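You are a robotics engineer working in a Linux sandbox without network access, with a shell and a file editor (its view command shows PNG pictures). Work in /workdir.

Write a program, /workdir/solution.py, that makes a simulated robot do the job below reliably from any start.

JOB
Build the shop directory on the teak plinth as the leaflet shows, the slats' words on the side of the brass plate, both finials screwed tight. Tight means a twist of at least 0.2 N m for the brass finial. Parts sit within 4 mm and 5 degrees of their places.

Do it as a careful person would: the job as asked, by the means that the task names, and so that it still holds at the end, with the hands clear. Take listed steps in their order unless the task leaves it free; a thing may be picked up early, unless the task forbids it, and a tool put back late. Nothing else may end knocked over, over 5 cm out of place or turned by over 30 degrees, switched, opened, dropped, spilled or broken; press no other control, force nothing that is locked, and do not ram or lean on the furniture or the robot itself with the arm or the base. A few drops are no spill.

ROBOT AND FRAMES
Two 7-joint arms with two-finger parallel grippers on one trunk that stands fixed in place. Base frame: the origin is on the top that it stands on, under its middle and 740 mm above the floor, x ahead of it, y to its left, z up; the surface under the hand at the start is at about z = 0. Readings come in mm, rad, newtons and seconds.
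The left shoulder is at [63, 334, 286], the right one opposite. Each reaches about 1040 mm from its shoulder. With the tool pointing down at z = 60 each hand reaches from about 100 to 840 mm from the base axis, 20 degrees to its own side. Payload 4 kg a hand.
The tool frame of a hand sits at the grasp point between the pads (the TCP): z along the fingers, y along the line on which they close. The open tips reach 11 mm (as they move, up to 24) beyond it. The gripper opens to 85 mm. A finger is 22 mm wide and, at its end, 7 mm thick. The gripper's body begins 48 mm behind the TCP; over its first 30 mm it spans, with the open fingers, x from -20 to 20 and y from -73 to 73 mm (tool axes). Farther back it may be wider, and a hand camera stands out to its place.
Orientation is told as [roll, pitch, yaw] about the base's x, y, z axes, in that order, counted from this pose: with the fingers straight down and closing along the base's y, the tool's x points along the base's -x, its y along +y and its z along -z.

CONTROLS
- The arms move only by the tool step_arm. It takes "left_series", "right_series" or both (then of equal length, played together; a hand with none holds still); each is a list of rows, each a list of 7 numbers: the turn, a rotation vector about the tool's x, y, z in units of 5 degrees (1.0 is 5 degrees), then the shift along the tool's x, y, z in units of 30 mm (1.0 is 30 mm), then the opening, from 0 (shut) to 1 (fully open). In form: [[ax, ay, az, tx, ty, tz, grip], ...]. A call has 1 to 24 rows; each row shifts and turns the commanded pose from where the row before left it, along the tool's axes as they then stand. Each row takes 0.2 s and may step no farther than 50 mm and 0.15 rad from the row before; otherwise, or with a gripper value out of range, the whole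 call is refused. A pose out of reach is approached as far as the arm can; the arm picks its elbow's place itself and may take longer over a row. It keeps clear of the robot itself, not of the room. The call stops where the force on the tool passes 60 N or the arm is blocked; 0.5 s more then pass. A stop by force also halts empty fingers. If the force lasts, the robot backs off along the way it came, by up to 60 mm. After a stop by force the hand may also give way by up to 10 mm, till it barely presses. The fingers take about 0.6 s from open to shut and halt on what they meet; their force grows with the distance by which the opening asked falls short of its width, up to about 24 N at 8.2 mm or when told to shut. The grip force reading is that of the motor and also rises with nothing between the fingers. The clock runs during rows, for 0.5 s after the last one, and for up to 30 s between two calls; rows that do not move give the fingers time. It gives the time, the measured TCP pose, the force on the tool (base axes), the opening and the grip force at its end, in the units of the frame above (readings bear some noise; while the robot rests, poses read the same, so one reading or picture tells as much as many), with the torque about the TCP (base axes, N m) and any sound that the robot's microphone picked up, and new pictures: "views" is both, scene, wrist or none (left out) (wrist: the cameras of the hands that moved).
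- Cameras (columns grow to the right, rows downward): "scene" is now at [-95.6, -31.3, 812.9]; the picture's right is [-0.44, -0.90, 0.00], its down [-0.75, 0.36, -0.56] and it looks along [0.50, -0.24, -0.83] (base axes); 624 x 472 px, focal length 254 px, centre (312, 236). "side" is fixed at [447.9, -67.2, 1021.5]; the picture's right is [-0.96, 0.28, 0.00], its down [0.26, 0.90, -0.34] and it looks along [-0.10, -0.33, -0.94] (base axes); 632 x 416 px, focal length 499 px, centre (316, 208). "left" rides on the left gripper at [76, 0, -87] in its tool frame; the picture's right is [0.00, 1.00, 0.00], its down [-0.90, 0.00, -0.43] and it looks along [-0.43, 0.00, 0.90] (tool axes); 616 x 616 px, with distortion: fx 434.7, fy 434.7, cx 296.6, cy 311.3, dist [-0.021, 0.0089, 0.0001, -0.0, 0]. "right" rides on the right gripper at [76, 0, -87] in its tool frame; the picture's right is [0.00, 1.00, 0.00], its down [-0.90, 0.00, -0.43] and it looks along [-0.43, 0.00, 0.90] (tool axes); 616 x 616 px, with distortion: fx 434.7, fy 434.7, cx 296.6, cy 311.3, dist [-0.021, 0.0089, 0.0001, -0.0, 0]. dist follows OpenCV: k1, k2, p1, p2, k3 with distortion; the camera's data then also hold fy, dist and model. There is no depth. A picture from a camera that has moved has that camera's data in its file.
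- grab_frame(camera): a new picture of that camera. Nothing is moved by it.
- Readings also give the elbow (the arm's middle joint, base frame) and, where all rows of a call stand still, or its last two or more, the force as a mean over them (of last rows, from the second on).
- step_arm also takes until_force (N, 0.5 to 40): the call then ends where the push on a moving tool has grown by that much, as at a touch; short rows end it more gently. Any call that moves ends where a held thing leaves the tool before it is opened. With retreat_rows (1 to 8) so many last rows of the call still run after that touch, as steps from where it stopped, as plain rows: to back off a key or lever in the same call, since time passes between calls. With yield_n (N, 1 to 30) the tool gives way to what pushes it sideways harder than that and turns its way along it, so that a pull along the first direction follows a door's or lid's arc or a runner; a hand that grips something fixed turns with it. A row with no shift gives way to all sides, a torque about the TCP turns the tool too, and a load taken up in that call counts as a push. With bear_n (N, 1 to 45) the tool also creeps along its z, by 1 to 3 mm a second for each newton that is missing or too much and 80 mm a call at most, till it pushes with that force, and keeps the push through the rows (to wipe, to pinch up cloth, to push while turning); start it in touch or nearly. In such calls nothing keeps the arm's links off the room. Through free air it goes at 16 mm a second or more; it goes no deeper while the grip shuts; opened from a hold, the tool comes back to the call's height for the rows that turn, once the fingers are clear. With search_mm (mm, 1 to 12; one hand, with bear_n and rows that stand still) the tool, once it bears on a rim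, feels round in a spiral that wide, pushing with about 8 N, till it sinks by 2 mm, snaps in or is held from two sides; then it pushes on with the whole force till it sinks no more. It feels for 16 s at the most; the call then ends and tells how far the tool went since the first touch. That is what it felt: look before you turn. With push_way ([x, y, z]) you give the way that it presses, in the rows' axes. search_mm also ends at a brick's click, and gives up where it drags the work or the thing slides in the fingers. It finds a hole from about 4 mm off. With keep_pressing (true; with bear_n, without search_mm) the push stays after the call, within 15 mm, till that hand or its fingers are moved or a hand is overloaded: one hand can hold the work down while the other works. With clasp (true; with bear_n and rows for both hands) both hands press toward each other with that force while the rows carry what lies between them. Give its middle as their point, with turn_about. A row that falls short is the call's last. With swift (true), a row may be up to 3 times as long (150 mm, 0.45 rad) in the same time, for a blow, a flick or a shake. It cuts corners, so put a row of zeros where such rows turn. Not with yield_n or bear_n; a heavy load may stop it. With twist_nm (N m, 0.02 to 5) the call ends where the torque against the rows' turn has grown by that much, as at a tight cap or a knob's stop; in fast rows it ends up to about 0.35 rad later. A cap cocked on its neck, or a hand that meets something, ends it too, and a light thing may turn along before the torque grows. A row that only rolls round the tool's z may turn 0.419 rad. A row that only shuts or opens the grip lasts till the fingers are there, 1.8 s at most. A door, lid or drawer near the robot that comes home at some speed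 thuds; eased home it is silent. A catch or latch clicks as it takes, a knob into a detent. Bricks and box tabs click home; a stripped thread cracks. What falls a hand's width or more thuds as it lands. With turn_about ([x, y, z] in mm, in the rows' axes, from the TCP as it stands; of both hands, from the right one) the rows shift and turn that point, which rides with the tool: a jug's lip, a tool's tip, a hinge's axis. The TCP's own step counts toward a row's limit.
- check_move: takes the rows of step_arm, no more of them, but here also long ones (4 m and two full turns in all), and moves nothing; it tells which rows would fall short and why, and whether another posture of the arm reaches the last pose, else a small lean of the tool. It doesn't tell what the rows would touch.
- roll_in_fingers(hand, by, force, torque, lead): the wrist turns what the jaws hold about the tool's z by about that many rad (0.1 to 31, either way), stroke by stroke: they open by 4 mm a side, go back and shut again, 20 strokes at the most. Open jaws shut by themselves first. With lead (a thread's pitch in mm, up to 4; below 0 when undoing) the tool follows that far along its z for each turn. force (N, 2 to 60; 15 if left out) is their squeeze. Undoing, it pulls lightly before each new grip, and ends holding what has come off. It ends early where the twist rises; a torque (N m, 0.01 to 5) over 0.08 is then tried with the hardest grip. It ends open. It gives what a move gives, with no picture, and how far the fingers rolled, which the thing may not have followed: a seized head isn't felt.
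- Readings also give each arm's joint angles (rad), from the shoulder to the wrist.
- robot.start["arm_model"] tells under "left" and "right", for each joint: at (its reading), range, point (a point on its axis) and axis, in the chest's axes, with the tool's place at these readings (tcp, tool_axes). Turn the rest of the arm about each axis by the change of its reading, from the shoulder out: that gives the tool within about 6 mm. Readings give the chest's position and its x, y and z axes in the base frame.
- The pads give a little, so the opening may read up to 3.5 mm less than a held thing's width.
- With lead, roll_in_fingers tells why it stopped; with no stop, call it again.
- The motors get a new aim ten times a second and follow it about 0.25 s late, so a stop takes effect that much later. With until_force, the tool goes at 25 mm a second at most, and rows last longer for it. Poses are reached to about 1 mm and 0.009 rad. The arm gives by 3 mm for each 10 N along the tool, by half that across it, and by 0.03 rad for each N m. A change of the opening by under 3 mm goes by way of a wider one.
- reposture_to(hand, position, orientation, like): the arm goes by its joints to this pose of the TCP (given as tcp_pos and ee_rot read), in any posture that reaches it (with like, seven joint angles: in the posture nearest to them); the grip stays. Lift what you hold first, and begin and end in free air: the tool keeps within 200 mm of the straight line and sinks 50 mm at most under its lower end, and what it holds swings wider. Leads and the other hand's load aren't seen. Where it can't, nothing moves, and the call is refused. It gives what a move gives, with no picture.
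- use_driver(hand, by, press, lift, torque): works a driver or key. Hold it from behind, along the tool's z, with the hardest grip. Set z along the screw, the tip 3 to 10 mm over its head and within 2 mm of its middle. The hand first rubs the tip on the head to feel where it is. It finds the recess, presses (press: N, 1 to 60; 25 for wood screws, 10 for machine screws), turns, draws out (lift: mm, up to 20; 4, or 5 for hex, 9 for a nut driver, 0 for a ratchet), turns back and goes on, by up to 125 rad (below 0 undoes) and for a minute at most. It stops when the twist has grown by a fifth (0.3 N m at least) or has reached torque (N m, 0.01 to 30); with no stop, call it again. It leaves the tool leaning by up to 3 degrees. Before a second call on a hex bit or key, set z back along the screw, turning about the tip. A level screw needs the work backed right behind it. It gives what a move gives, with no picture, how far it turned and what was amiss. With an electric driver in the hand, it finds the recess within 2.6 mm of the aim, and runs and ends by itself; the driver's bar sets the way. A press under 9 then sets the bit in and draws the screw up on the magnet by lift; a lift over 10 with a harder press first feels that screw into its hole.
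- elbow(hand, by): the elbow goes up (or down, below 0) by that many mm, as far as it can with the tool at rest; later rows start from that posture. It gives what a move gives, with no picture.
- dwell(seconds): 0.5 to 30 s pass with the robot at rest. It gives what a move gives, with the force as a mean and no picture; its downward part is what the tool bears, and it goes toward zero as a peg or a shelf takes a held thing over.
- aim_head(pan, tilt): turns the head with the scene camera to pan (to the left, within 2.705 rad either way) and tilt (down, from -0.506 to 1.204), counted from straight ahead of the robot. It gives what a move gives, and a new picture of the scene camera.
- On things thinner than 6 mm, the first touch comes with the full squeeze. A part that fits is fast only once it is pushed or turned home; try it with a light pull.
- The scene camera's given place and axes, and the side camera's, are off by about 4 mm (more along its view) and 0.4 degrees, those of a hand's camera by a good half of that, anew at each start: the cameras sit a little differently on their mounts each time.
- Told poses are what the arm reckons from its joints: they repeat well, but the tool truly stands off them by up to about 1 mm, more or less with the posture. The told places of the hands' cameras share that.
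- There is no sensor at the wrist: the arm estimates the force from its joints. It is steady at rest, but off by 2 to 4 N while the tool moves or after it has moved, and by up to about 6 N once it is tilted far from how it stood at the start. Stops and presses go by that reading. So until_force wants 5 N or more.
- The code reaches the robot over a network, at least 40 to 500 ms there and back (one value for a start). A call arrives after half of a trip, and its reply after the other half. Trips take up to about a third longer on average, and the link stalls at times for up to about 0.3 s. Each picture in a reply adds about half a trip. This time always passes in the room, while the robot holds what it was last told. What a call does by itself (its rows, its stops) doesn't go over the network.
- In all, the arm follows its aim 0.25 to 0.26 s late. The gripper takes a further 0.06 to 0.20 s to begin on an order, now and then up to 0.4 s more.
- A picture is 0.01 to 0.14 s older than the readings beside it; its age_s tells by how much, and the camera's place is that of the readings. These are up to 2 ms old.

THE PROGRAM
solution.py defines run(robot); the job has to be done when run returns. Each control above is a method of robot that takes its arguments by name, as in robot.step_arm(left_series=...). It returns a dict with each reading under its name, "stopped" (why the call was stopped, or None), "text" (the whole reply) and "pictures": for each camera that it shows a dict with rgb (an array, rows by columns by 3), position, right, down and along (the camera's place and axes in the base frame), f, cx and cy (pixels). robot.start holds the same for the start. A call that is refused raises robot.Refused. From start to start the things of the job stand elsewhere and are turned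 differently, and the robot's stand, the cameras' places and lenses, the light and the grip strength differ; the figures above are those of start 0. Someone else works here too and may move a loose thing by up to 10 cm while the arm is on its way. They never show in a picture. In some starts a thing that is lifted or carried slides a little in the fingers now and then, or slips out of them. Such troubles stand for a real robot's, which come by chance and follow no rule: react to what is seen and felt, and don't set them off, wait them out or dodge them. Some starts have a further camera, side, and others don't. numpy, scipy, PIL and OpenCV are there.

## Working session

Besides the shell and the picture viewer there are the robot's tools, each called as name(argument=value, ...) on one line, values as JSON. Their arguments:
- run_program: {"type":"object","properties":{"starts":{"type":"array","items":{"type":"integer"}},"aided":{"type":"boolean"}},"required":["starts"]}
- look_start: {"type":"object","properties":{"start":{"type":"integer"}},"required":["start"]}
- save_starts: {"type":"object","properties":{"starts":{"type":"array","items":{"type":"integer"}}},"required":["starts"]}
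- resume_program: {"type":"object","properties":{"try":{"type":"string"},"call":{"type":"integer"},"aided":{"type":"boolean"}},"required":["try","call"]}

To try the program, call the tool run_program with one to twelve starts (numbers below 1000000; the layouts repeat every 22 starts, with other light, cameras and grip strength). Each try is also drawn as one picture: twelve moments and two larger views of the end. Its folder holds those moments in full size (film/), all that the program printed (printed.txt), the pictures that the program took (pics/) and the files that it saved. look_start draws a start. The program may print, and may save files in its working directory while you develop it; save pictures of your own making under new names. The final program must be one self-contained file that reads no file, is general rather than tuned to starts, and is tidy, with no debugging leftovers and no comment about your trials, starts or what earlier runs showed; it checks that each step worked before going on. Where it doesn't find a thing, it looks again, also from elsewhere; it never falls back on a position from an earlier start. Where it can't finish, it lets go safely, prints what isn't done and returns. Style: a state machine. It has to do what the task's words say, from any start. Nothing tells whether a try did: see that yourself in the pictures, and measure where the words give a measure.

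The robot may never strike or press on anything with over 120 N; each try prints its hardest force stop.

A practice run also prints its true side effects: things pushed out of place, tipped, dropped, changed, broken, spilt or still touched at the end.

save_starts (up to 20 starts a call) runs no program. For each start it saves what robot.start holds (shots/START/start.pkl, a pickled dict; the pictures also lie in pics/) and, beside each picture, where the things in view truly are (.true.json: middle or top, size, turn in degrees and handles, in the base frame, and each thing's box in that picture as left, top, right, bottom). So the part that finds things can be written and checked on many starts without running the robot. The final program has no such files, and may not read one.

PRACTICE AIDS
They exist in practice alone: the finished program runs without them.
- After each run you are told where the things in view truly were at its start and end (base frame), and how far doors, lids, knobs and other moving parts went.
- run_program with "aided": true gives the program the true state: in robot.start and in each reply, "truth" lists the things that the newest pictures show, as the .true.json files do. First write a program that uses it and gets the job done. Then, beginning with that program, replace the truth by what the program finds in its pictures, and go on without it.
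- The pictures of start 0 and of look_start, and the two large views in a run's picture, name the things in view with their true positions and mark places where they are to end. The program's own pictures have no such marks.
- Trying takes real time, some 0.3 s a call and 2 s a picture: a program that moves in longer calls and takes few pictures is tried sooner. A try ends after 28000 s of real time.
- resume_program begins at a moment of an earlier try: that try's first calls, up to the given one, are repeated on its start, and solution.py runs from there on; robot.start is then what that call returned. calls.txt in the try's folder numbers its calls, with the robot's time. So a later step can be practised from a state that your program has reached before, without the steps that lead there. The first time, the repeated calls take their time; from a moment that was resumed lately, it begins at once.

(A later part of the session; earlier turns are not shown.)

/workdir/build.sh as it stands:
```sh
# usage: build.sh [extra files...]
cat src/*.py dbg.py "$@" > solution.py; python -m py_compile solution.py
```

```bash
cd /workdir && cat src/h_work.py
```

```text
# ---------------------------------------------------------------- looking and handling

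PARKS = {"left": (-50, 150, 470), "right": (-45, 430, 380)}
SURVEY_BEARINGS = {"left": (-65,), "right": (60, 22, -16, -55, -95)}
TABLE_MIDDLE, TABLE_RADIUS = vec(280, -330, 0), 680.0
APPROACH, LIFT, LEEWAY, RUN_UP = 60.0, 40.0, 40.0, 24.0
MOST_LEAN = math.radians(55)


def viewpoint(point, side, slant, distance):
    """The tool's pose that shows a point from a side; with a negative slant the hand is on the point's side of it."""
    tool = tool_down((0, 0, 0), side + math.pi * (slant < 0), CAMERA_TILT - slant - 0.1)
    eye = point + distance * (math.sin(abs(slant)) * direction(side) + math.cos(slant) * UP)
    return tool.shifted(eye - tool @ CAMERA_MOUNT.p)


def approach_opening(part, grasp, pose):
    return part.width(grasp) + (18 if pose.tilt < 0.05 else 26)


def loose_grasps(part, relief):
    """All grasps across the part as it lies that leave the hand room, each with a cost and the part's pose."""
    long = np.eye(3)[part.size.argmax()]
    offsets = (0, -20, 20, -42, 42, -56, 56, -66, 66) if part.size.max() > 100 else (0,)
    for pose, axis, sign in itertools.product(part.guises(part.pose), np.flatnonzero(part.size < 50), (1, -1)):
        across, down = sign * np.eye(3)[axis], -pose.R[2]
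        if abs(across @ down) > 0.75:
            continue
        for lean, offset, depth in itertools.product((0, -0.35, 0.35, -0.66, 0.66, -0.91, 0.91), offsets, (10, 4, 0)):
            along = turn(across * lean) @ unit(down - across * (across @ down))
            grasp = Pose(long * offset, np.column_stack([np.cross(across, along), across, along]))
            grasp = grasp.backed(tip_reach(part.width(grasp)) - depth)
            rise = max(0.0, 0.8 - relief.hand_gap(pose @ grasp, part.width(grasp))) / (along @ down)
            grasp = grasp.backed(rise)
            x, _, z = (grasp.inverse() @ part.bulk).T
            bitten = tip_reach(part.width(grasp)) - z[np.abs(x) < 18].min(initial=100)
            fouls = (z < -44) & (np.abs(x) < 26) | (z < -76) & (x > -57) & (x < 104)
            if (rise < 9 and bitten > 3.5 and not fouls.any() and (pose @ grasp).lean < MOST_LEAN
                    and relief.hand_gap(pose @ grasp, approach_opening(part, grasp, pose)) > 0.3
                    and relief.hand_gap((pose @ grasp).backed(APPROACH), FULL_OPENING) > 0):
                yield abs(offset) + 60 * abs(lean) + 3 * (10 - depth + rise), pose, grasp


class Workplace:
    """The two arms at the table, and what they know of it."""

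    def __init__(self, robot):
        self.robot = robot
        self.left, self.right = self.arms = Arm(robot, "left"), Arm(robot, "right")
        self.plinth = Plinth()
        self.rack, self.holder = Thing("slat rack", RACK_SIZE, "pine"), Thing("post holder", HOLDER_SIZE, "pine")
        self.posts = [Post("first post", -1), Post("second post", 1)]
        self.slats = [Slat(colour) for colour in SLAT_ORDER]
        self.rail = Rail()
        self.finials = [Finial("first finial", -1), Finial("second finial", 1)]
        self.parts = [*self.posts, *self.slats, self.rail, *self.finials]
        self.room = Room([self.plinth, self.rack, self.holder, *self.parts])
        for arm in self.arms:
            parked = self.parking(self.other(arm))
            hand = parked @ box([0, 50], [0], range(0, -310, -40))
            arm.neighbours = np.vstack([TRUNK, self.other(arm).forearm(parked), hand])

    def other(self, arm):
        return self.left if arm is self.right else self.right

    # Travelling

    def station(self, arm, degrees, radius, z, lean=0.0):
        bearing = math.radians(degrees)
        return tool_down(at_height(arm.shoulder + radius * direction(bearing), z), bearing, lean)

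    def parking(self, arm):
        return self.station(arm, *PARKS[arm.side])

    def straighten(self, arm):
        arm.straighten(not arm.load and self.room.relief().gap(arm.pose @ hand_points(round(arm.opening)), 12.5) > 15)

    def go(self, arm, goal):
        """Takes a hand to a pose, over all that stands in the way. Returns whether there was such a way."""
        self.straighten(arm)
        relief = self.room.relief(without=[self.left.load, self.right.load])
        for rank in range(3):
            routes = arm.routes(goal, relief)
            if rank < len(routes) and arm.cruise(routes[rank]):
                self.straighten(arm)
                return True
        return False

    def draw_back(self, arm):
        inward = unit(at_height(arm.shoulder - arm.aim.p, 0))
        any(self.go(arm, arm.aim.shifted(80 * turn(UP * yaw) @ inward + UP * rise))
            for rise in (80, 0) for yaw in (0, 1, -1, math.pi))

    def start_afresh(self, arm):
        """Takes a hand to its parking place; if no way leads there, by the joints from above all things."""
        park = self.parking(arm)
        if not self.go(arm, park) and not arm.load and self.go(arm, Pose(at_height(arm.aim.p, 380), arm.aim.R)):
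            arm.reposture(park, arm.posture(park, np.zeros(7)))

    def travel(self, arm, goal):
        """Takes a hand to a pose, if need be by a detour."""
        for remedy in (self.draw_back, self.start_afresh):
            if self.go(arm, goal):
                return
            remedy(arm)
        if not self.go(arm, goal):
            raise Trouble(f"the {arm.side} arm finds no way to {np.round(goal.p)}")

    def park(self, arm):
        if norm(arm.pose.p - self.parking(arm).p) > 20:
            self.travel(arm, self.parking(arm))

    def make_way_for(self, arm):
        self.park(self.other(arm))

    def nearer_arms(self, point):
        tool = tool_down(at_height(point, max(point[2], 40)), heading(point - self.right.shoulder))
        return [self.right, self.left] if self.right.reaches(tool, 1) or point[1] < -350 else [self.left, self.right]

    # Looking

    def survey(self):
        """Views of the whole table from high up."""
        views = []
        for arm in self.arms:
            pictures = []
            if arm.mount is not None:
                self.make_way_for(arm)
            arm.set_opening(FULL_OPENING)
            for degrees in SURVEY_BEARINGS[arm.side]:
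                if self.go(arm, self.station(arm, degrees, 340, 450, 0.6)):
                    pictures.append(arm.picture())
            if arm.mount is None:
                arm.calibrate(pictures)
            views += [arm.look(picture) for picture in pictures]
            self.park(arm)
        for view in views:
            self.room.absorb(view)
        self.room.outline_table()
        return views

    def look_at(self, thing, point, side, slant, distance, suits):
        """A view of a point from as nearly the given side, slant and distance as can be had, or None.

        suits tells whether a line from the point to the camera will do.
        """
        relief, sights, hand = self.room.relief(), self.room.relief(without=[thing]), hand_points(85)
        arms, refusals = self.nearer_arms(point), 0
        options = itertools.product((0, 1), np.arange(-9, 9) * 0.35, (slant, slant - 0.2, -min(slant, 0.5)),
                                    (1, 1.25, 1.6))
        for index, aside, tip, scale in sorted(options, key=lambda o: (
                3 * o[0] + abs(o[1]) + 0.5 * (o[2] != slant) + 0.3 * (o[2] < 0) + 1.5 * o[3])):
            arm, tool = arms[index], viewpoint(point, side + aside, tip, scale * distance)
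            eye = tool @ CAMERA_MOUNT.p
            if (suits(eye - point) and arm.reaches(tool, 0.5) and arm.leeway(tool) > LEEWAY and refusals < 12
                    and relief.gap(tool @ hand, 17.5) > 20 and sights.in_sight(point, eye)):
                self.make_way_for(arm)
                arm.set_opening(FULL_OPENING)
                if self.go(arm, tool):
                    view = arm.look()
                    self.room.absorb(view)
                    return view
                refusals += 1
        return None

    def close_views(self, thing, pose, aside):
        """Up to two views of a thing, from well apart as seen along its length, turned aside from the usual ones."""
        point, views = thing.focus(pose), []
        along = at_height(pose.R[:, thing.size.argmax()], 0) * (thing.size.max() > 100)
        across = np.eye(3) - np.outer(along, along)

        def suits(sight):
            return all(angle_between(across @ sight, across @ (view.camera.p - point)) > 0.45 for view in views)

        for side, slant, distance in thing.viewing(pose, heading(point - self.nearer_arms(point)[0].shoulder)):
            views += filter(None, [self.look_at(thing, point, side + aside, slant, distance, suits)])
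        return views

    def best_fit(self, views, thing, guess):
        """The merit and the pose of the best fit at a guess or, failing that, around it."""
        fits = [thing.refine(views, guess)]
        if fits[0][0] < thing.sure or norm(fits[0][1].p - guess.p) > 12:
            fits += [thing.refine(views, seed) for seed in candidates(views, thing, guess.p, 170, self.room)[:4]]
        return max((fit for fit in fits if not self.room.taken(thing, fit[1])), key=lambda fit: fit[0],
                   default=(0.0, guess))

    def sight(self, thing, guess):
        """Looks closely for a thing near a guess. Returns the views that showed it, or None."""
        for aside in (0, 0.5, -0.5):
            views = self.close_views(thing, guess, aside)
            merit, pose = self.best_fit(views, thing, guess) if views else (0.0, guess)
            as_viewed = norm(thing.focus(pose) - thing.focus(guess)) < 50 and abs(pose.top[2]) == abs(guess.top[2])
            if merit > thing.sure and as_viewed:
                thing.adopt(pose)
                self.room.explain(thing)
                return views
            if merit < 0.6 * thing.sure:
                break
            guess = pose
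        return None

    def locate(self, thing, *guesses):
        """Finds a thing where it is expected, or else anywhere on the table. Returns the views that showed it."""
        def surveyed():
            yield from candidates(self.survey(), thing, TABLE_MIDDLE, TABLE_RADIUS, self.room)[:4]

        for guess in itertools.chain(filter(None, [*guesses, thing.pose]), surveyed()):
            views = self.sight(thing, guess)
            if views:
                return views
        raise Trouble(f"the {thing.name} is nowhere to be seen")

    def store_of(self, part):
        return {Post: self.holder, Slat: self.rack}.get(type(part))

    def take_stock(self, but=None):
        """Surveys the table and notes roughly where each loose thing is."""
        views = self.survey()
        things = [self.rack, self.holder, *(part for part in self.parts if not part.fitted and part is not but)]
        for thing in things:
            thing.pose = None
        for thing in things if self.plinth.pose else [self.plinth, *things]:
            store = self.store_of(thing)
            area = (store.pose.p, store.size.max() / 2) if store and store.pose else (TABLE_MIDDLE, TABLE_RADIUS)
            for pose in (candidates(views, thing, *area, self.room, thing.rests[:1])
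                         or candidates(views, thing, TABLE_MIDDLE, TABLE_RADIUS, self.room))[:1]:
                thing.adopt(pose, self.plinth.pose)
                self.room.explain(thing)

    # Planning

    def fitting_grasps(self, part, pose, relief, spare):
        """The grasps with which the right hand could take the part from a pose to its home, the best first."""
        arm, plans = self.right, []
        for rank, grasp in enumerate(part.grasps if pose.R[2, 2] > 0.985 else []):
            tool = pose @ grasp
            if (all(arm.reaches(way, spare) and arm.leeway(way) > spare * LEEWAY
                    for way in (tool, tool.backed(APPROACH), tool.shifted(UP * LIFT)))
                    and relief.hand_gap(tool, approach_opening(part, grasp, pose)) > 0.3
                    and relief.hand_gap(tool.backed(APPROACH), FULL_OPENING) > 0):
                ends = [(home, self.plinth.pose @ home @ grasp) for home in part.homes()]
                rolls = [(abs(arm.roll(end) - part.best_roll), home) for home, end in ends if arm.reaches(end)]
                for roll, home in sorted(rolls, key=lambda entry: entry[0])[:1]:
                    plans.append((part.grasp_cost(rank) + 0.2 * (roll + abs(arm.roll(tool))), grasp, home))
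        return [(grasp, home) for _, grasp, home in sorted(plans, key=lambda plan: plan[0])]

    def plan_fitting(self, part):
        """A grasp and a home pose for fitting the part straight from where it is, or None."""
        self.make_way_for(self.right)
        for grasp, home in self.fitting_grasps(part, part.pose, self.room.relief(without=[part]), 0)[:6]:
            tool, end = part.pose @ grasp, self.plinth.pose @ home @ grasp
            if self.right.allows_tour([tool.backed(APPROACH), tool, tool.shifted(UP * LIFT)],
                                      [Pose(at_height(end.p, max(end.p[2] + 40, 260)), end.R), end]):
                return grasp, home
        return None

    def resting_places(self, arm, part, grasp, ups, relief, start):
        """Where an arm could set down a part that it has by a grasp, with one of the ups pointing up.

        The places with ample room to spare come first.
        """
        attitudes = [turn_onto(up, UP) for up in ups if Pose(R=turn_onto(up, UP) @ grasp.R).lean < MOST_LEAN]
        spots = sorted(self.room.open_spots(relief), key=lambda spot: (
            0.3 * norm(spot[0] - start) + 0.2 * norm(spot[0] - self.plinth.pose.p) - 2 * min(spot[1], 110)))
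        for spare, (spot, _), attitude in itertools.product((1, 0.5), spots, attitudes):
            margin = 25 * spare
            lowest = (part.resting(spot, 0, attitude) @ grasp @ hand_points(round(part.width(grasp))))[:, 2].min()
            poses = [part.resting(spot, k * math.pi / 8, attitude, max(0.0, 1 - lowest)) for k in range(16)]
            poses = [pose for pose in poses if relief.gap(pose @ part.bulk, margin) > -1]
            for pose in sorted(poses, key=lambda pose: abs(arm.roll(pose @ grasp))):
                tool = pose @ grasp
                if (all(arm.reaches(way, spare) and arm.leeway(way) > spare * LEEWAY
                        and relief.gap(way @ hand_points(opening), margin) > -1
                        for way, opening in ((tool, 50), (tool.backed(APPROACH), 85)))
                        and (pose.R[2, 2] < 0.99 or self.fitting_grasps(part, pose, relief, spare))):
                    yield pose
                    break

    def picks(self, part, relief):
        """The ways in which either arm could pick the part up, the easiest first."""
        options = [(cost + 12 * abs(arm.roll(pose @ grasp)) + 80 * rank
                    + 2 * max(0, 60 - arm.leeway(pose @ grasp)), arm, pose, grasp)
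                   for cost, pose, grasp in loose_grasps(part, relief)
                   for rank, arm in enumerate(self.nearer_arms(pose.p))
                   if arm.reaches(pose @ grasp) and arm.reaches((pose @ grasp).backed(APPROACH))]
        return [option[1:] for option in sorted(options, key=lambda option: option[0])]

    @staticmethod
    def setting_down(tool):
        return [tool.shifted(UP * LIFT), tool, tool.backed(APPROACH)]

    def can_pick(self, arm, tool, *then):
        self.make_way_for(arm)
        return arm.allows_tour([tool.backed(APPROACH), tool, tool.shifted(UP * LIFT)], *then)

    # Handling

    def pick(self, arm, part, grasp):
        """Takes a last look from above the part, takes hold of it and lifts it."""
        self.make_way_for(arm)
        arm.set_opening(FULL_OPENING)
        self.travel(arm, (part.pose @ grasp).backed(APPROACH))
        views = [arm.look()]
        pose = part.polish(views, part.pose) if part.pose.tilt < 0.05 else part.pose
        if norm(pose.p - part.pose.p) > 6 or likeness(views, part, pose) < 0.12:
            raise Trouble(f"the {part.name} is no longer where it was")
        part.pose = pose
        arm.set_opening(approach_opening(part, grasp, pose))
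        arm.move((pose @ grasp).backed(30))
        if arm.push(pose @ grasp, force=14, stride=5) > 3:
            raise Trouble(f"the fingers met something on their way to the {part.name}")
        arm.close_on(part, grasp)
        part.handled = True
        self.room.vacate(part)
        arm.move(arm.aim.shifted(UP * LIFT), stride=10)

    def put_down(self, arm, pose):
        part, tool = arm.load, arm.carrying(pose)
        self.travel(arm, tool.shifted(UP * 20))
        arm.push(tool.shifted(-UP), force=12)
        arm.let_go()
        arm.move(arm.aim.backed(APPROACH), stride=12)
        part.pose = part.resting(pose.p, 0, Pose(R=pose.R).levelled().R)

    def set_aside(self, arm):
        """Puts down what an arm holds: upright if it can, else as it is held, and at worst right where it is."""
        part, grasp = arm.load, arm.held.inverse()
        relief = self.room.relief(without=[part])
        for up in (UP, part.pose.top):
            for pose in itertools.islice(self.resting_places(arm, part, grasp, [up], relief, arm.pose.p), 8):
                if arm.allows_tour(self.setting_down(pose @ grasp)):
                    return self.put_down(arm, pose)
        arm.push(Pose(at_height(arm.aim.p, 20), arm.aim.R), force=8)
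        arm.let_go()
        arm.move(arm.aim.backed(APPROACH), stride=12)

    def relay(self, part, ups):
        """Moves a part with one hand so that one of the ups points up. Returns whether there was a way."""
        relief, start, refusals = self.room.relief(without=[part]), part.pose, 0
        for arm, pose, grasp in self.picks(part, relief):
            places = (place for place in self.resting_places(arm, part, grasp, ups, relief, start.p)
                      if norm(place.p - start.p) > 60 or place.R[2] @ start.R[2] < 0.99)
            for place in itertools.islice(places, 4):
                if refusals > 40 or not self.can_pick(arm, pose @ grasp):
                    refusals += 1
                    break
                if self.can_pick(arm, pose @ grasp, self.setting_down(place @ grasp)):
                    part.pose = pose
                    self.pick(arm, part, grasp)
                    self.put_down(arm, place)
                    return True
                refusals += 1
        return False

    def shoves(self, part):
        """The ways to push a long part along its length until an end can be grasped: finger pose and shift."""
        start, relief = part.pose, self.room.relief(without=[part])
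        channel = self.room.relief(without=[part, self.rack])
        along = unit(at_height(start.R[:, part.size.argmax()], 0))
        floor = RACK_FLOOR if self.rack.pose and self.rack.contains(start.p) else 0.0
        for distance, way in itertools.product((40, 80), (along, -along)):
            extent, shift = part.bulk @ start.R.T @ way, (distance + RUN_UP - 11) * way
            ahead = start.p + np.outer(extent.max() + np.linspace(10, distance + 10, 9), way)
            moved = copy.copy(part)
            moved.pose = start.shifted(distance * way)
            if not (self.room.could_rest(channel, ahead, 0).all() and channel.gap(ahead, 5) > 0
                    and self.picks(moved, relief)):
                continue
            for aside, side, lean in itertools.product((0, 2.5, -2.5), (0, math.pi), (0, 0.4)):
                tip = start.p + (extent.min() - RUN_UP) * way + aside * np.cross(UP, way)
                tool = tool_down(tip, heading(way) + side, -lean * math.cos(side)).backed(tip_reach(0))
                tool = tool.shifted(UP * (max(start.p[2] - 4, floor + 2.5) - (tool @ hand_points(0))[:, 2].min()))
                if (min(relief.hand_gap(tool.backed(back), 0) for back in (0, APPROACH)) > 0.3
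                        and all(channel.hand_gap(tool.shifted(t * shift), 0) > 0.3 for t in np.linspace(0, 1, 12))):
                    yield tool, shift

    def nudge(self, part):
        """Pushes a part that lies hemmed in to where it can be grasped. Returns whether there was a way."""
        options = [(arm, tool, shift) for tool, shift in self.shoves(part) for arm in self.arms
                   if arm.reaches(tool) and arm.reaches(tool.shifted(shift))]
        options.sort(key=lambda option: norm(option[2]) - min(LEEWAY, option[0].leeway(option[1])))
        for arm, tool, shift in options[:12]:
            self.make_way_for(arm)
            end = tool.shifted(shift)
            if arm.allows_tour([tool.backed(APPROACH), tool, end, end.backed(APPROACH)]):
                arm.set_opening(0)
                self.travel(arm, tool.backed(APPROACH))
                arm.move(tool, stride=5, until_force=12)
                short = arm.push(end, force=8)
                part.pose = part.pose.shifted((norm(shift) - short - RUN_UP + 11) * unit(shift))
                loose = arm.aim.shifted(-5 * unit(shift))
                arm.move(loose, loose.backed(APPROACH), stride=10)
                return True
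        return False

    def meetings(self, giver, taker, gives, takes, slat, relief):
        """Poses in the air at which both arms could hold a slat, their hands forming a V."""
        attitude = turn_onto(-unit(gives.R[:, 2] + takes.R[:, 2]), UP)
        options = []
        for place, yaw in itertools.product(box(range(160, 460, 40), range(-260, 60, 40), (110, 170, 230)), range(24)):
            pose = Pose(place, turn(UP * yaw * math.pi / 12) @ attitude)
            hands = (giver, pose @ gives), (taker, pose @ takes)
            apart = unit(giver.wrist(pose @ gives) - taker.wrist(pose @ takes)) @ unit(giver.shoulder - taker.shoulder)
            if apart > 0.5 and relief.gap(pose @ slat.bulk, 25) > 30 and all(
                    arm.reaches(way, 1) and relief.gap(way @ hand_points(50), 25) > 20
                    for arm, tool in hands for way in (tool, tool.backed(APPROACH))):
                rolls = max(abs(arm.roll(tool)) for arm, tool in hands)
                options.append((rolls - 2 * apart + place[2] / 200 + norm(place - slat.pose.p) / 400, pose))
        return [pose for _, pose in sorted(options, key=lambda option: option[0])]

    def hand_over(self, slat):
        """Stands up a slat that lies on a face, by passing it from hand to hand. Returns whether there was a way."""
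        relief = self.room.relief(without=[slat])
        picks = [(arm, grasp) for arm, _, grasp in self.picks(slat, relief)
                 if abs(grasp.R[2, 1]) > 0.9 and abs(grasp.R[1, 2]) > 0.9 and grasp.p[0] * grasp.R[0, 0] > 30]
        for giver, gives in picks[:12]:
            taker = self.other(giver)
            takes = tool_down((-46 * np.sign(gives.p[0]), 0, 23), math.pi * (gives.p[0] > 0))
            if not self.can_pick(giver, slat.pose @ gives):
                continue
            for meeting in self.meetings(giver, taker, gives, takes, slat, relief)[:30:3]:
                if (self.can_pick(giver, slat.pose @ gives, [meeting @ gives, (meeting @ gives).backed(APPROACH)])
                        and taker.allows_tour([(meeting @ takes).backed(APPROACH), meeting @ takes])):
                    self.pick(giver, slat, gives)
                    self.travel(giver, meeting @ gives)
                    taker.set_opening(46)
                    self.travel(taker, (meeting @ takes).backed(APPROACH))
                    taker.move(meeting @ takes, stride=8, until_force=14)
                    taker.close_on(slat, takes)
                    giver.let_go()
                    giver.move(giver.aim.backed(APPROACH), stride=12)
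                    taker.follow([], 1)
                    self.park(giver)
                    self.set_aside(taker)
                    return True
        return False
```

```bash
cd /workdir && cat src/i_job.py dbg.py
```

```text
# ---------------------------------------------------------------- the job

MOST_TROUBLES, MOST_ROUNDS = 8, 16
FINIAL_TORQUE, THREAD_LEAD = 0.3, 1.0


class State(enum.Enum):
    TAKE_STOCK, FIND_PLINTH, CHOOSE, LOCATE, PLAN, REGRASP, FIT, SCREW, RECOVER, LEAVE, DONE = range(11)


class Job(Workplace):
    """The state machine: each state's method does one step and returns the next state."""

    def __init__(self, robot):
        super().__init__(robot)
        self.part = self.plan = None
        self.stock_taken = False
        self.troubles = self.rounds = 0

    def run(self):
        state = State.TAKE_STOCK
        while state is not State.DONE:
            try:
                state = getattr(self, "on_" + state.name.lower())()
            except (Trouble, self.robot.Refused) as trouble:
                print(f"Trouble: {trouble}.")
                self.troubles += 1
                state = State.RECOVER if self.troubles <= MOST_TROUBLES else State.LEAVE

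    def on_take_stock(self):
        self.take_stock(but=self.part)
        self.stock_taken = True
        return State.FIND_PLINTH

    def on_find_plinth(self):
        views = self.locate(self.plinth)
        if not any(part.fitted for part in self.parts):
            front, back = (self.plinth.plate_share(views, side) for side in (-1, 1))
            if abs(front - back) < 0.15:
                raise Trouble("the brass plate does not show")
            if back > front:
                self.plinth.pose = self.plinth.pose @ Pose(R=HALF_TURN)
        self.move_fitted_parts()
        return State.CHOOSE

    def on_choose(self):
        part = next((part for part in self.parts if not part.fitted), None)
        if part is not self.part:
            self.part, self.troubles, self.rounds = part, 0, 0
            if isinstance(part, Slat) and part.pose:
                part.adopt(part.pose, self.plinth.pose)
            if part is self.posts[0] and all(post.pose for post in self.posts):
                part.pose, self.posts[1].pose = sorted((post.pose for post in self.posts),
                                                       key=lambda pose: norm(pose.p - self.right.shoulder))
        return State.LOCATE if part else State.LEAVE

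    def on_locate(self):
        self.rounds += 1
        if self.rounds > MOST_ROUNDS:
            return State.LEAVE
        part, home = self.part, self.plinth.pose @ self.part.home
        by_home = part.pose and 15 < norm(part.pose.p - home.p) and norm((part.pose.p - home.p)[:2]) < 40
        expected = part.pose
        views = self.locate(part, home if by_home else None)
        if expected and self.store_of(part) and not part.handled and norm(part.pose.p - expected.p) > 25:
            return State.TAKE_STOCK
        if part.sits(self.plinth.pose.inverse() @ part.pose):
            part.fitted, part.pose = True, Pose(home.p, part.pose.R)
            print(f"The {part.name} is in place.")
            return State.CHOOSE
        if isinstance(part, Slat):
            part.read &= bool(expected and norm(part.pose.p - expected.p) < 15 and part.pose.angle_to(expected) < 0.3)
            part.read_words(views)
        return State.SCREW if isinstance(part, Finial) and norm(part.pose.p - home.p) < 13 else State.PLAN

    def on_plan(self):
        part = self.part
        self.plan = self.plan_fitting(part)
        if self.plan and isinstance(part, Slat) and not part.read:
            return State.PLAN if self.read_words(part) else State.REGRASP
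        return State.FIT if self.plan else State.REGRASP

    def on_regrasp(self):
        part = self.part
        if not (self.relay(part, [UP]) or isinstance(part, Slat) and self.hand_over(part)
                or self.relay(part, part.halfway_ups) or self.relay(part, [part.pose.top])
                or not isinstance(part, Finial) and self.nudge(part)):
            raise Trouble(f"no hand can get at the {part.name}")
        return State.LOCATE

    def on_fit(self):
        part, (grasp, home) = self.part, self.plan
        self.pick(self.right, part, grasp)
        fit = {Post: self.fit_post, Slat: self.fit_slat, Rail: self.fit_rail, Finial: self.fit_finial}[type(part)]
        return fit(part, home)

    def on_screw(self):
        """Each spell of screwing starts with the wrist wound back, so that the elbow need not swing."""
        arm, finial = self.right, self.part
        place = at_height(finial.pose.p, (self.plinth.pose @ finial.home).p[2] + 16.5)
        tool, stopped = tool_down(place, heading(place - arm.shoulder) + finial.best_roll), None
        if not arm.load:
            self.make_way_for(arm)
            self.travel(arm, tool.backed(APPROACH))
        for _ in range(6):
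            if not arm.load:
                arm.set_opening(48)
                arm.move(tool, stride=8, until_force=14)
                arm.straighten(clear=False)
            arm.load = None
            stopped = arm.roll_screw(FINIAL_TORQUE, THREAD_LEAD)
            if stopped:
                break
        arm.set_opening(48)
        arm.move(arm.aim.backed(APPROACH))
        finial.pose, finial.tight = self.plinth.pose @ finial.home, "torque asked for" in (stopped or "")
        if not finial.tight:
            raise Trouble(f"the {finial.name} did not screw on ({stopped})")
        return State.LOCATE

    def on_recover(self):
        for arm in self.arms:
            self.free_hand(arm)
        return State.FIND_PLINTH if self.stock_taken else State.TAKE_STOCK

    def on_leave(self):
        for step, arm in itertools.product((self.free_hand, self.park), self.arms):
            try:
                step(arm)
            except (Trouble, self.robot.Refused) as trouble:
                print(f"Trouble while leaving: {trouble}.")
        missing = [part.name for part in self.parts if not part.fitted]
        print(f"Not done: {', '.join(missing)}." if missing else "The directory is built.")
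        return State.DONE

    # Steps shared by the states

    def move_fitted_parts(self):
        for part in self.parts:
            if part.fitted:
                part.pose = self.plinth.pose @ part.home

    def free_hand(self, arm):
        """Draws a hand back from whatever it was doing, and puts down what it holds."""
        if arm.load:
            arm.move(arm.aim.shifted(UP * 10), stride=10)
            self.set_aside(arm)
        else:
            arm.set_opening(max(arm.opening + 6, 20))
            if self.room.relief().gap(arm.pose @ hand_points(85), 17.5) < 20:
                arm.move(arm.aim.backed(40), stride=12)

    def read_words(self, slat):
        """Looks at a slat's faces until one shows its words. Returns whether one did."""
        for _ in range(2):
            front = -slat.pose.R[:, 1]
            view = self.look_at(slat, slat.pose.p, heading(front), 0.9, 220, lambda sight: slat.legible(sight, front))
            if view:
                slat.pose = slat.polish([view], slat.pose)
                slat.read_words([view])
            if slat.read or not view:
                break
        return slat.read

    def measure_load(self, views):
        """Corrects how the right hand is believed to hold its load, and leaves the load out of the views."""
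        arm = self.right
        held, share = arm.load.in_hand([view.from_tool() for view in views], arm.held)
        if share < 0.4:
            raise Trouble(f"the {arm.load.name} does not sit in the fingers as it should")
        arm.held = held
        for view in views:
            view.hide(view.tool @ held @ corners(arm.load.size + 2))
        return share

    def measure_socket(self, views, post):
        """The plinth's pose, shifted so that a post's socket is where the right hand's camera shows it."""
        pose, share = fit_edges(views, PLINTH_EDGES, self.plinth.pose, (2, 2, 0, 0, 0, 0.01))
        if share < 0.3:
            raise Trouble("the plinth is no longer where it was")
        self.plinth.pose = pose
        return fit_edges(views, SOCKET_EDGES[self.posts.index(post)], pose, (0.5, 0.5, 0, 0, 0, 0), (3, 2, 2))[0]

    def measure_frame(self, view, part, edges):
        """The plinth's pose, shifted so that a fitted part is where the right hand's camera shows it."""
        expected = self.plinth.pose @ part.home
        seen, share = fit_edges([view], edges, expected, (2, 2, 0.3, 0, 0, 0.003), (8, 5, 3, 2, 2))
        if share < 0.45:
            raise Trouble(f"the {part.name} is no longer where it was")
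        return self.plinth.pose.shifted(seen.p - expected.p)

    def peck(self, touch, underside, misses, depth):
        """Tries the load around the pose where it would just touch, until it sinks in. Returns whether it did."""
        arm = self.right
        for miss in misses:
            arm.steer(touch.shifted(miss + UP * 4), arm.held @ (-UP * underside))
            arm.push(arm.aim.shifted(-UP * (depth + 9)), force=8, stride=1.5)
            if arm.pose.p[2] < touch.p[2] - depth:
                return True
            arm.rise_to(touch.p[2] + 4)
        return False

    def let_go_at_home(self, part, home, clear):
        self.right.let_go()
        part.pose = self.plinth.pose @ home
        self.right.rise_to(clear, stride=15)
        return State.LOCATE

    def fit_post(self, post, home):
        arm = self.right
        for rings in (1, 2, 2):
            hover = arm.carrying(self.plinth.pose @ home).shifted(UP * (SOCKET_DEPTH + 30))
            to_camera, views = unit(at_height(hover.R[:, 0], 0)), []
            self.travel(arm, hover.shifted(-10 * to_camera))
            for shift in (-10, -3, 4):
                arm.move(hover.shifted(shift * to_camera), stride=8)
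                views.append(arm.look())
            self.measure_load(views)
            seat = arm.carrying(self.measure_socket(views, post) @ home).shifted(0.3 * to_camera)
            if (self.peck(seat.shifted(UP * SOCKET_DEPTH), POST_SIZE[2] / 2, hexagons(1.3, rings), 4)
                    and arm.push(Pose(at_height(arm.aim.p, seat.p[2] - 5), arm.aim.R), force=12) < 11):
                return self.let_go_at_home(post, home, seat.p[2] + 72)
            arm.rise_to(hover.p[2])
        raise Trouble(f"the {post.name} does not go into its socket")

    def fit_slat(self, slat, home):
        """Puts the end away from the camera in first and eases that post aside, which makes room for the other."""
        arm = self.right
        side = np.sign(arm.held.inverse().p[0])
        mouth = Pose((0, 0, FRAME_TOP + SLAT_SIZE[2] / 2))
        self.travel(arm, arm.carrying(self.plinth.pose @ mouth.shifted(UP * 32)))
        view = arm.look()
        self.measure_load([view])
        if arm.carrying(self.plinth.pose @ home).lean > 0.2:
            raise Trouble(f"the {slat.name} has swung in the fingers")
        frame = self.measure_frame(view, self.posts[int(side > 0)], POST_TOP_EDGES)

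        def tool(x, z, pitch=0.0):
            first_end = vec(-side * SLAT_SIZE[0] / 2, 0, FRAME_TOP)
            pose = mouth.turned([0, -side * pitch, 0], first_end).shifted(vec(side * x, 0, z))
            return arm.carrying(frame @ pose)

        arm.move(tool(2.5, 26, 0.07), tool(2.5, 4, 0.07), stride=8)
        arm.move(tool(2.5, -5, 0.07), tool(-1.8, -5, 0.07), tool(-1.8, -5), tool(0, -8), stride=2)
        seat = arm.carrying(frame @ home)
        if arm.push(tool(0, -20), force=10) > 3 or arm.push(
                Pose(at_height(seat.p, max(seat.p[2] - 1, 112)), seat.R), force=12, stride=5) > 6:
            arm.rise_to(270)
            raise Trouble(f"the {slat.name} does not go into the grooves")
        return self.let_go_at_home(slat, home, 270)

    def fit_rail(self, rail, home):
        arm = self.right
        for miss in ((0, 0, 0), (0, 0, 0), (0, 0, 0.01), (0, 0, -0.01), (1.2, 0, 0), (-1.2, 0, 0)):
            above = arm.carrying(self.plinth.pose @ home).shifted(UP * (STUD_LENGTH + 20))
            near = self.posts[int((self.plinth.pose.inverse() @ above).R[0, 0] > 0)]
            self.travel(arm, above.shifted(40 * above.R[:, 1]))
            view = arm.look()
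            self.measure_load([view])
            frame = self.measure_frame(view, near, POST_TOP_EDGES)
            seat = arm.carrying(frame.turned(UP * miss[2], frame @ near.home.p).shifted(miss[0] * frame.R[:, 0]) @ home)
            tips = seat.shifted(UP * (STUD_LENGTH + 3))
            arm.move(tips.shifted(UP * 10), tips, stride=10)
            if arm.push(tips.shifted(-UP * 10), force=8, stride=2) < 2:
                if arm.push(seat.shifted(-UP * 3), force=10) < 6:
                    return self.let_go_at_home(rail, home, 290)
            arm.rise_to(above.p[2])
        raise Trouble("the top rail does not go over the studs")

    def fit_finial(self, finial, home):
        """Sets it on its stud, over which it sinks a little before the thread takes.

        A touch on the rail beside the stud tells how far it hangs out of the fingers.
        """
        arm, stud = self.right, Stud()
        expected = self.plinth.pose @ Pose(home.p + UP * (stud.size[2] - FINIAL_SIZE[2]) / 2)
        inward = unit(at_height(self.plinth.pose.p - expected.p, 0))
        for _ in range(2):
            seat = arm.carrying(self.plinth.pose @ home)
            self.travel(arm, seat.shifted(UP * 35 - 25 * seat.R[:, 0]))
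            seen = stud.find([arm.look()], expected)
            if seen is None:
                raise Trouble(f"the stud for the {finial.name} is no longer where it was")
            arm.move(seat.shifted(UP * 35 + 35 * inward), seat.shifted(UP * 15 + 35 * inward), stride=12)
            arm.push(seat.shifted(-UP * 8 + 35 * inward), force=8, stride=1.5)
            hang = arm.pose.p[2] - seat.p[2]
            arm.rise_to(arm.pose.p[2] + 18)
            if not -4 < hang < 12:
                raise Trouble(f"the {finial.name} does not sit in the fingers as it should")
            arm.held = arm.held.shifted(UP * hang)
            tip = arm.carrying(self.plinth.pose @ home).shifted(seen.p - expected.p + UP * stud.size[2])
            arm.move(tip.shifted(UP * 9))
            if self.peck(tip, FINIAL_SIZE[2] / 2, hexagons(1.8, 2), 2):
                return State.SCREW
            arm.rise_to(tip.p[2] + 25)
        raise Trouble(f"the {finial.name} does not go onto its stud")


def run(robot):
    Job(robot).run()

# ======== development harness (not part of the final program)
import pickle,time,traceback,builtins as _b
np.set_printoptions(precision=1,suppress=True,linewidth=200)
_log=open('log.txt','w')
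def log(*a): _b.print(*a,file=_log,flush=True)
def print(*a):
    log('##',SPY.n,*a)
    if not str(a[0]).startswith('The ') or 'built' in str(a[0]): _b.print(SPY.n,*a)
def show(P): return 'None' if P is None else '%s y%.1f t%.1f %s'%(P.p,math.degrees(P.yaw),math.degrees(P.tilt),''.join('%s%s'%('+' if v>0 else '-',c) for v,c in zip(P.top,'xyz') if v))
class Spy:
    def __init__(s,robot):
        s.r=robot;s.start=robot.start;s.Refused=robot.Refused;s.n=0;s.T=[];s.last=robot.start;s.pics=0
    def __getattr__(s,k):
        f=getattr(s.r,k)
        def g(**a):
            s.n+=1
            try: r=f(**a)
            except s.Refused as e: log('   REFUSED',s.n,k,str(e)[:300]);raise
            if k=='check_move':
                if 'would fall short' in r['text']: log('   no',s.n,r['text'][:170])
                return r
            s.last=r if "time_s" in r else s.last
            if k=='grab_frame': s.T=r.get('truth') or []
            else:
                for line in r['text'].split('\n'):
                    if not line.startswith(('time_s','left_','right_','left joints','right joints','chest','head','stopped in row','stops so far','hardest')): log('   TEXT',s.n,line[:160])
                for arm in JOB.arms:
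                    if arm.side+'_series' in a or a.get('hand')==arm.side:
                        e=np.array(r[arm.side+'_elbow']);P=Pose(r[arm.side+'_tcp_pos'],Rotation.from_euler('xyz',r[arm.side+'_ee_rot']).as_matrix()@TOOL_DOWN)
                        w=unit(arm.wrist(P)-arm.shoulder);n=unit(np.cross(UP,w));d=e-arm.shoulder
                        log('   el',s.n,k[:4],arm.side,'tcp',np.round(P.p),'roll%.0f'%math.degrees(arm.roll(P)),'elbow',np.round(e),'swivel %.0f'%math.degrees(math.atan2(d@n,d@np.cross(w,n))),np.round(np.degrees(r[arm.side+'_joint angles'])))
                if r['stopped']: log('   STOP',s.n,r['stopped'][:90])
            return r
        return g
SAVED=[]
def keep(v,**k):
    SAVED.append(dict(jpg=cv2.imencode('.png',v.rgb.astype(np.uint8))[1],cam=(v.camera.p,v.camera.R),tool=(v.tool.p,v.tool.R),focal=v.focal,centre=v.centre,dist=v.dist,table_hue=v.table_hue,n=SPY.n,truth=SPY.T,**k));v.id=len(SAVED)-1
    with open('views.pkl','ab') as f: pickle.dump(SAVED[-1],f)
    SAVED[-1]=None
def trace(cls,name,before=None,after=None):
    f=getattr(cls,name)
    def g(self,*a,**k):
        if before: before(self,*a,**k)
        r=f(self,*a,**k)
        if after: after(r,self,*a,**k)
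        return r
    setattr(cls,name,g)
PP=lambda P:None if P is None else (P.p,P.R)
def _look(v,arm,*a):
    keep(v,side=arm.side,opening=arm.opening,load=arm.load and arm.load.name,held=PP(arm.held),state=JOB.state,part=JOB.part and JOB.part.name,things={t.name:PP(t.pose) for t in JOB.room.things})
    log('   view',v.id,'call',SPY.n,arm.side,arm.pose.p,'lean%.0f roll%.0f'%(math.degrees(arm.pose.lean),math.degrees(arm.roll(arm.pose))))
trace(Arm,'look',after=_look)
def snapshot(job):
    d=dict(things={t.name:(PP(t.pose),getattr(t,'fitted',0),getattr(t,'read',0),getattr(t,'handled',0),getattr(t,'tight',0)) for t in job.room.things},room={k:getattr(job.room,k) for k in('bound','claims','table','air')},
      arms={a.side:dict(mount=PP(a.mount),hue=a.table_hue,grip=a.grip,load=a.load and a.load.name,held=PP(a.held),ho=a.held_opening,aim=PP(a.aim),shoulder=a.shoulder) for a in job.arms},part=job.part and job.part.name,n=SPY.n,state=job.state)
    d['room']['bound']=d['room']['bound'].astype(np.uint16)
    import zlib
    with open('snaps.pkl','ab') as f: pickle.dump(zlib.compress(pickle.dumps(d)),f)
for _s in State:
    if _s.name!='DONE':
        def _st(job,n=_s.name):
            if SPY.last['time_s']>TIME_CAP and n!='LEAVE': raise RuntimeError('time cap')
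            job.state=n;log('== %s call %d t=%.0f cpu=%.0f %s'%(n,SPY.n,SPY.last['time_s'],time.process_time(),job.part.name if job.part else ''))
            if n in('LOCATE','RECOVER','FIND_PLINTH','REGRASP','PLAN'): snapshot(job)
        trace(Job,'on_'+_s.name.lower(),_st)
def _truth(P,th):
    p=P@(UP*11.5) if isinstance(th,Post) else P.p
    t=min([t for t in SPY.T if th.name.split()[-1] in t['name'] and 'holder' not in t['name']],key=lambda t:norm(np.array(t['centre'])-p),default=None)
    return '' if t is None else 'TRUE d%s y%.0f t%s'%(p-t['centre'],t['yaw'],t.get('tilt'))
trace(Workplace,'best_fit',after=lambda r,s,views,t,g:log('  fit',t.name,show(r[1]),'m%.2f'%r[0],'from',show(g),_truth(r[1],t)))
trace(Workplace,'take_stock',after=lambda r,s,**k:[log('  stock',t.name,show(t.pose)) for t in s.room.things])
trace(Workplace,'survey',lambda s:log('  SURVEY'))
trace(Workplace,'pick',lambda s,a,p,g:log('  pick',a.side,p.name,'grasp',g.p,'lean%.0f'%math.degrees((p.pose@g).lean)),lambda r,s,a,p,g:log('  picked',SPY.n,a.opening))
trace(Workplace,'put_down',lambda s,a,P:log('  put',a.side,show(P),'lean%.0f'%math.degrees(a.carrying(P).lean)))
trace(Arm,'push',after=lambda r,a,g,**k:log('   push',SPY.n,a.pose.p,'short %.1f'%r,'F',np.array(SPY.last[a.side+'_contact_force']),_off(a)))
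def _ml(s,v): s._h=s.right.held
trace(Job,'measure_load',_ml,lambda r,s,v:log('   load share %.2f'%r,'d',(s._h.inverse()@s.right.held).p,np.degrees(rotvec_of(s._h.R.T@s.right.held.R))))
trace(Slat,'read_words',after=lambda r,s,v:log('   read',s.name,s.read,show(s.pose)))
trace(Arm,'roll_screw',after=lambda r,a,*k:log('   rolled',SPY.n,a.pose.p,a.opening,np.array(SPY.last['right_wrist_torque'])))
trace(Job,'measure_frame',after=lambda r,s,v,p,e:log('   frame d',s.plinth.pose.R.T@(r.p-s.plinth.pose.p)))
trace(Job,'measure_socket',after=lambda r,s,v,p:log('   plinth',show(s.plinth.pose),'socket d',np.round((s.plinth.pose.inverse()@r).p,2)))
def _peck(s,touch,under,m,d): s._pk=(touch,s.right.held@(-UP*under));log('   peck touch',touch.p)
trace(Job,'peck',_peck,lambda r,s,*a:(log('   pecked',r),setattr(s,'_pk',None)))
def _off(a):
    if getattr(JOB,'_pk',None):
        t,p=JOB._pk;d=(a.pose@p-t@p);c=unit(at_height(t.R[:,0],0));return 'foot cam%.2f side%.2f dz%.1f'%(d@c,d@np.cross(UP,c),d[2])
    return ''
trace(Arm,'steer',after=lambda r,a,g,p:log('   steered',SPY.n,_off(a)))
trace(Stud,'find',after=lambda r,s,v,g:log('   stud',r and (g.inverse()@r).p))
trace(Workplace,'nudge',lambda s,p:log('  NUDGE?'),lambda r,s,p:log('  nudged',r,show(p.pose)))
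trace(Workplace,'draw_back',lambda s,a:log('  DRAW BACK',a.side))
trace(Workplace,'start_afresh',lambda s,a:log('  AFRESH',a.side))
def restore(job,d):
    P=lambda x:None if x is None else Pose(*x)
    by={t.name:t for t in job.room.things}
    for k,(p,f,r,*e) in d['things'].items(): by[k].pose,by[k].fitted,by[k].read,by[k].handled,by[k].tight=P(p),f,r,*(e or (1,0))
    for k,v in d['room'].items(): setattr(job.room,k,v)
    job.room.bound=job.room.bound.astype(np.float32)
    if 'explained' in d['room']: job.room.claims={'old':d['room']['explained']}
    for a in job.arms:
        e=d['arms'][a.side];a.mount,a.table_hue,a.grip,a.load,a.held,a.held_opening,a.aim,a.shoulder=P(e['mount']),e['hue'],e['grip'],by.get(e['load']),P(e['held']),e['ho'],P(e['aim']),e['shoulder']
    job.part=by.get(d['part']);job.stock_taken=True;SPY.n=d['n']
RESUME=None
TIME_CAP=1900
def experiment(job): pass
def run(robot):
    global SPY,JOB
    if RESUME and 'arm_model' not in robot.start: robot.start.update({'arm_model':{s:{'point':[0,[0,0,0]]} for s in('left','right')}})
    SPY=Spy(robot);JOB=Job(SPY);JOB.state=''
    try:
        if RESUME and robot.start['time_s']>0:
            import zlib,base64
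            d=pickle.loads(zlib.decompress(base64.b64decode(RESUME)));restore(JOB,d)
            JOB.on_take_stock=lambda:experiment(JOB) or State[d['state']]
        JOB.run()
    except Exception:
        log(traceback.format_exc());_b.print(traceback.format_exc()[-600:])
    log('END call',SPY.n,'t',SPY.last['time_s'],'cpu',time.process_time())
```

```bash
cd /workdir && cp -r src old/src_022 && sh build.sh && wc -l solution.py
```

```text
2287 solution.py
```

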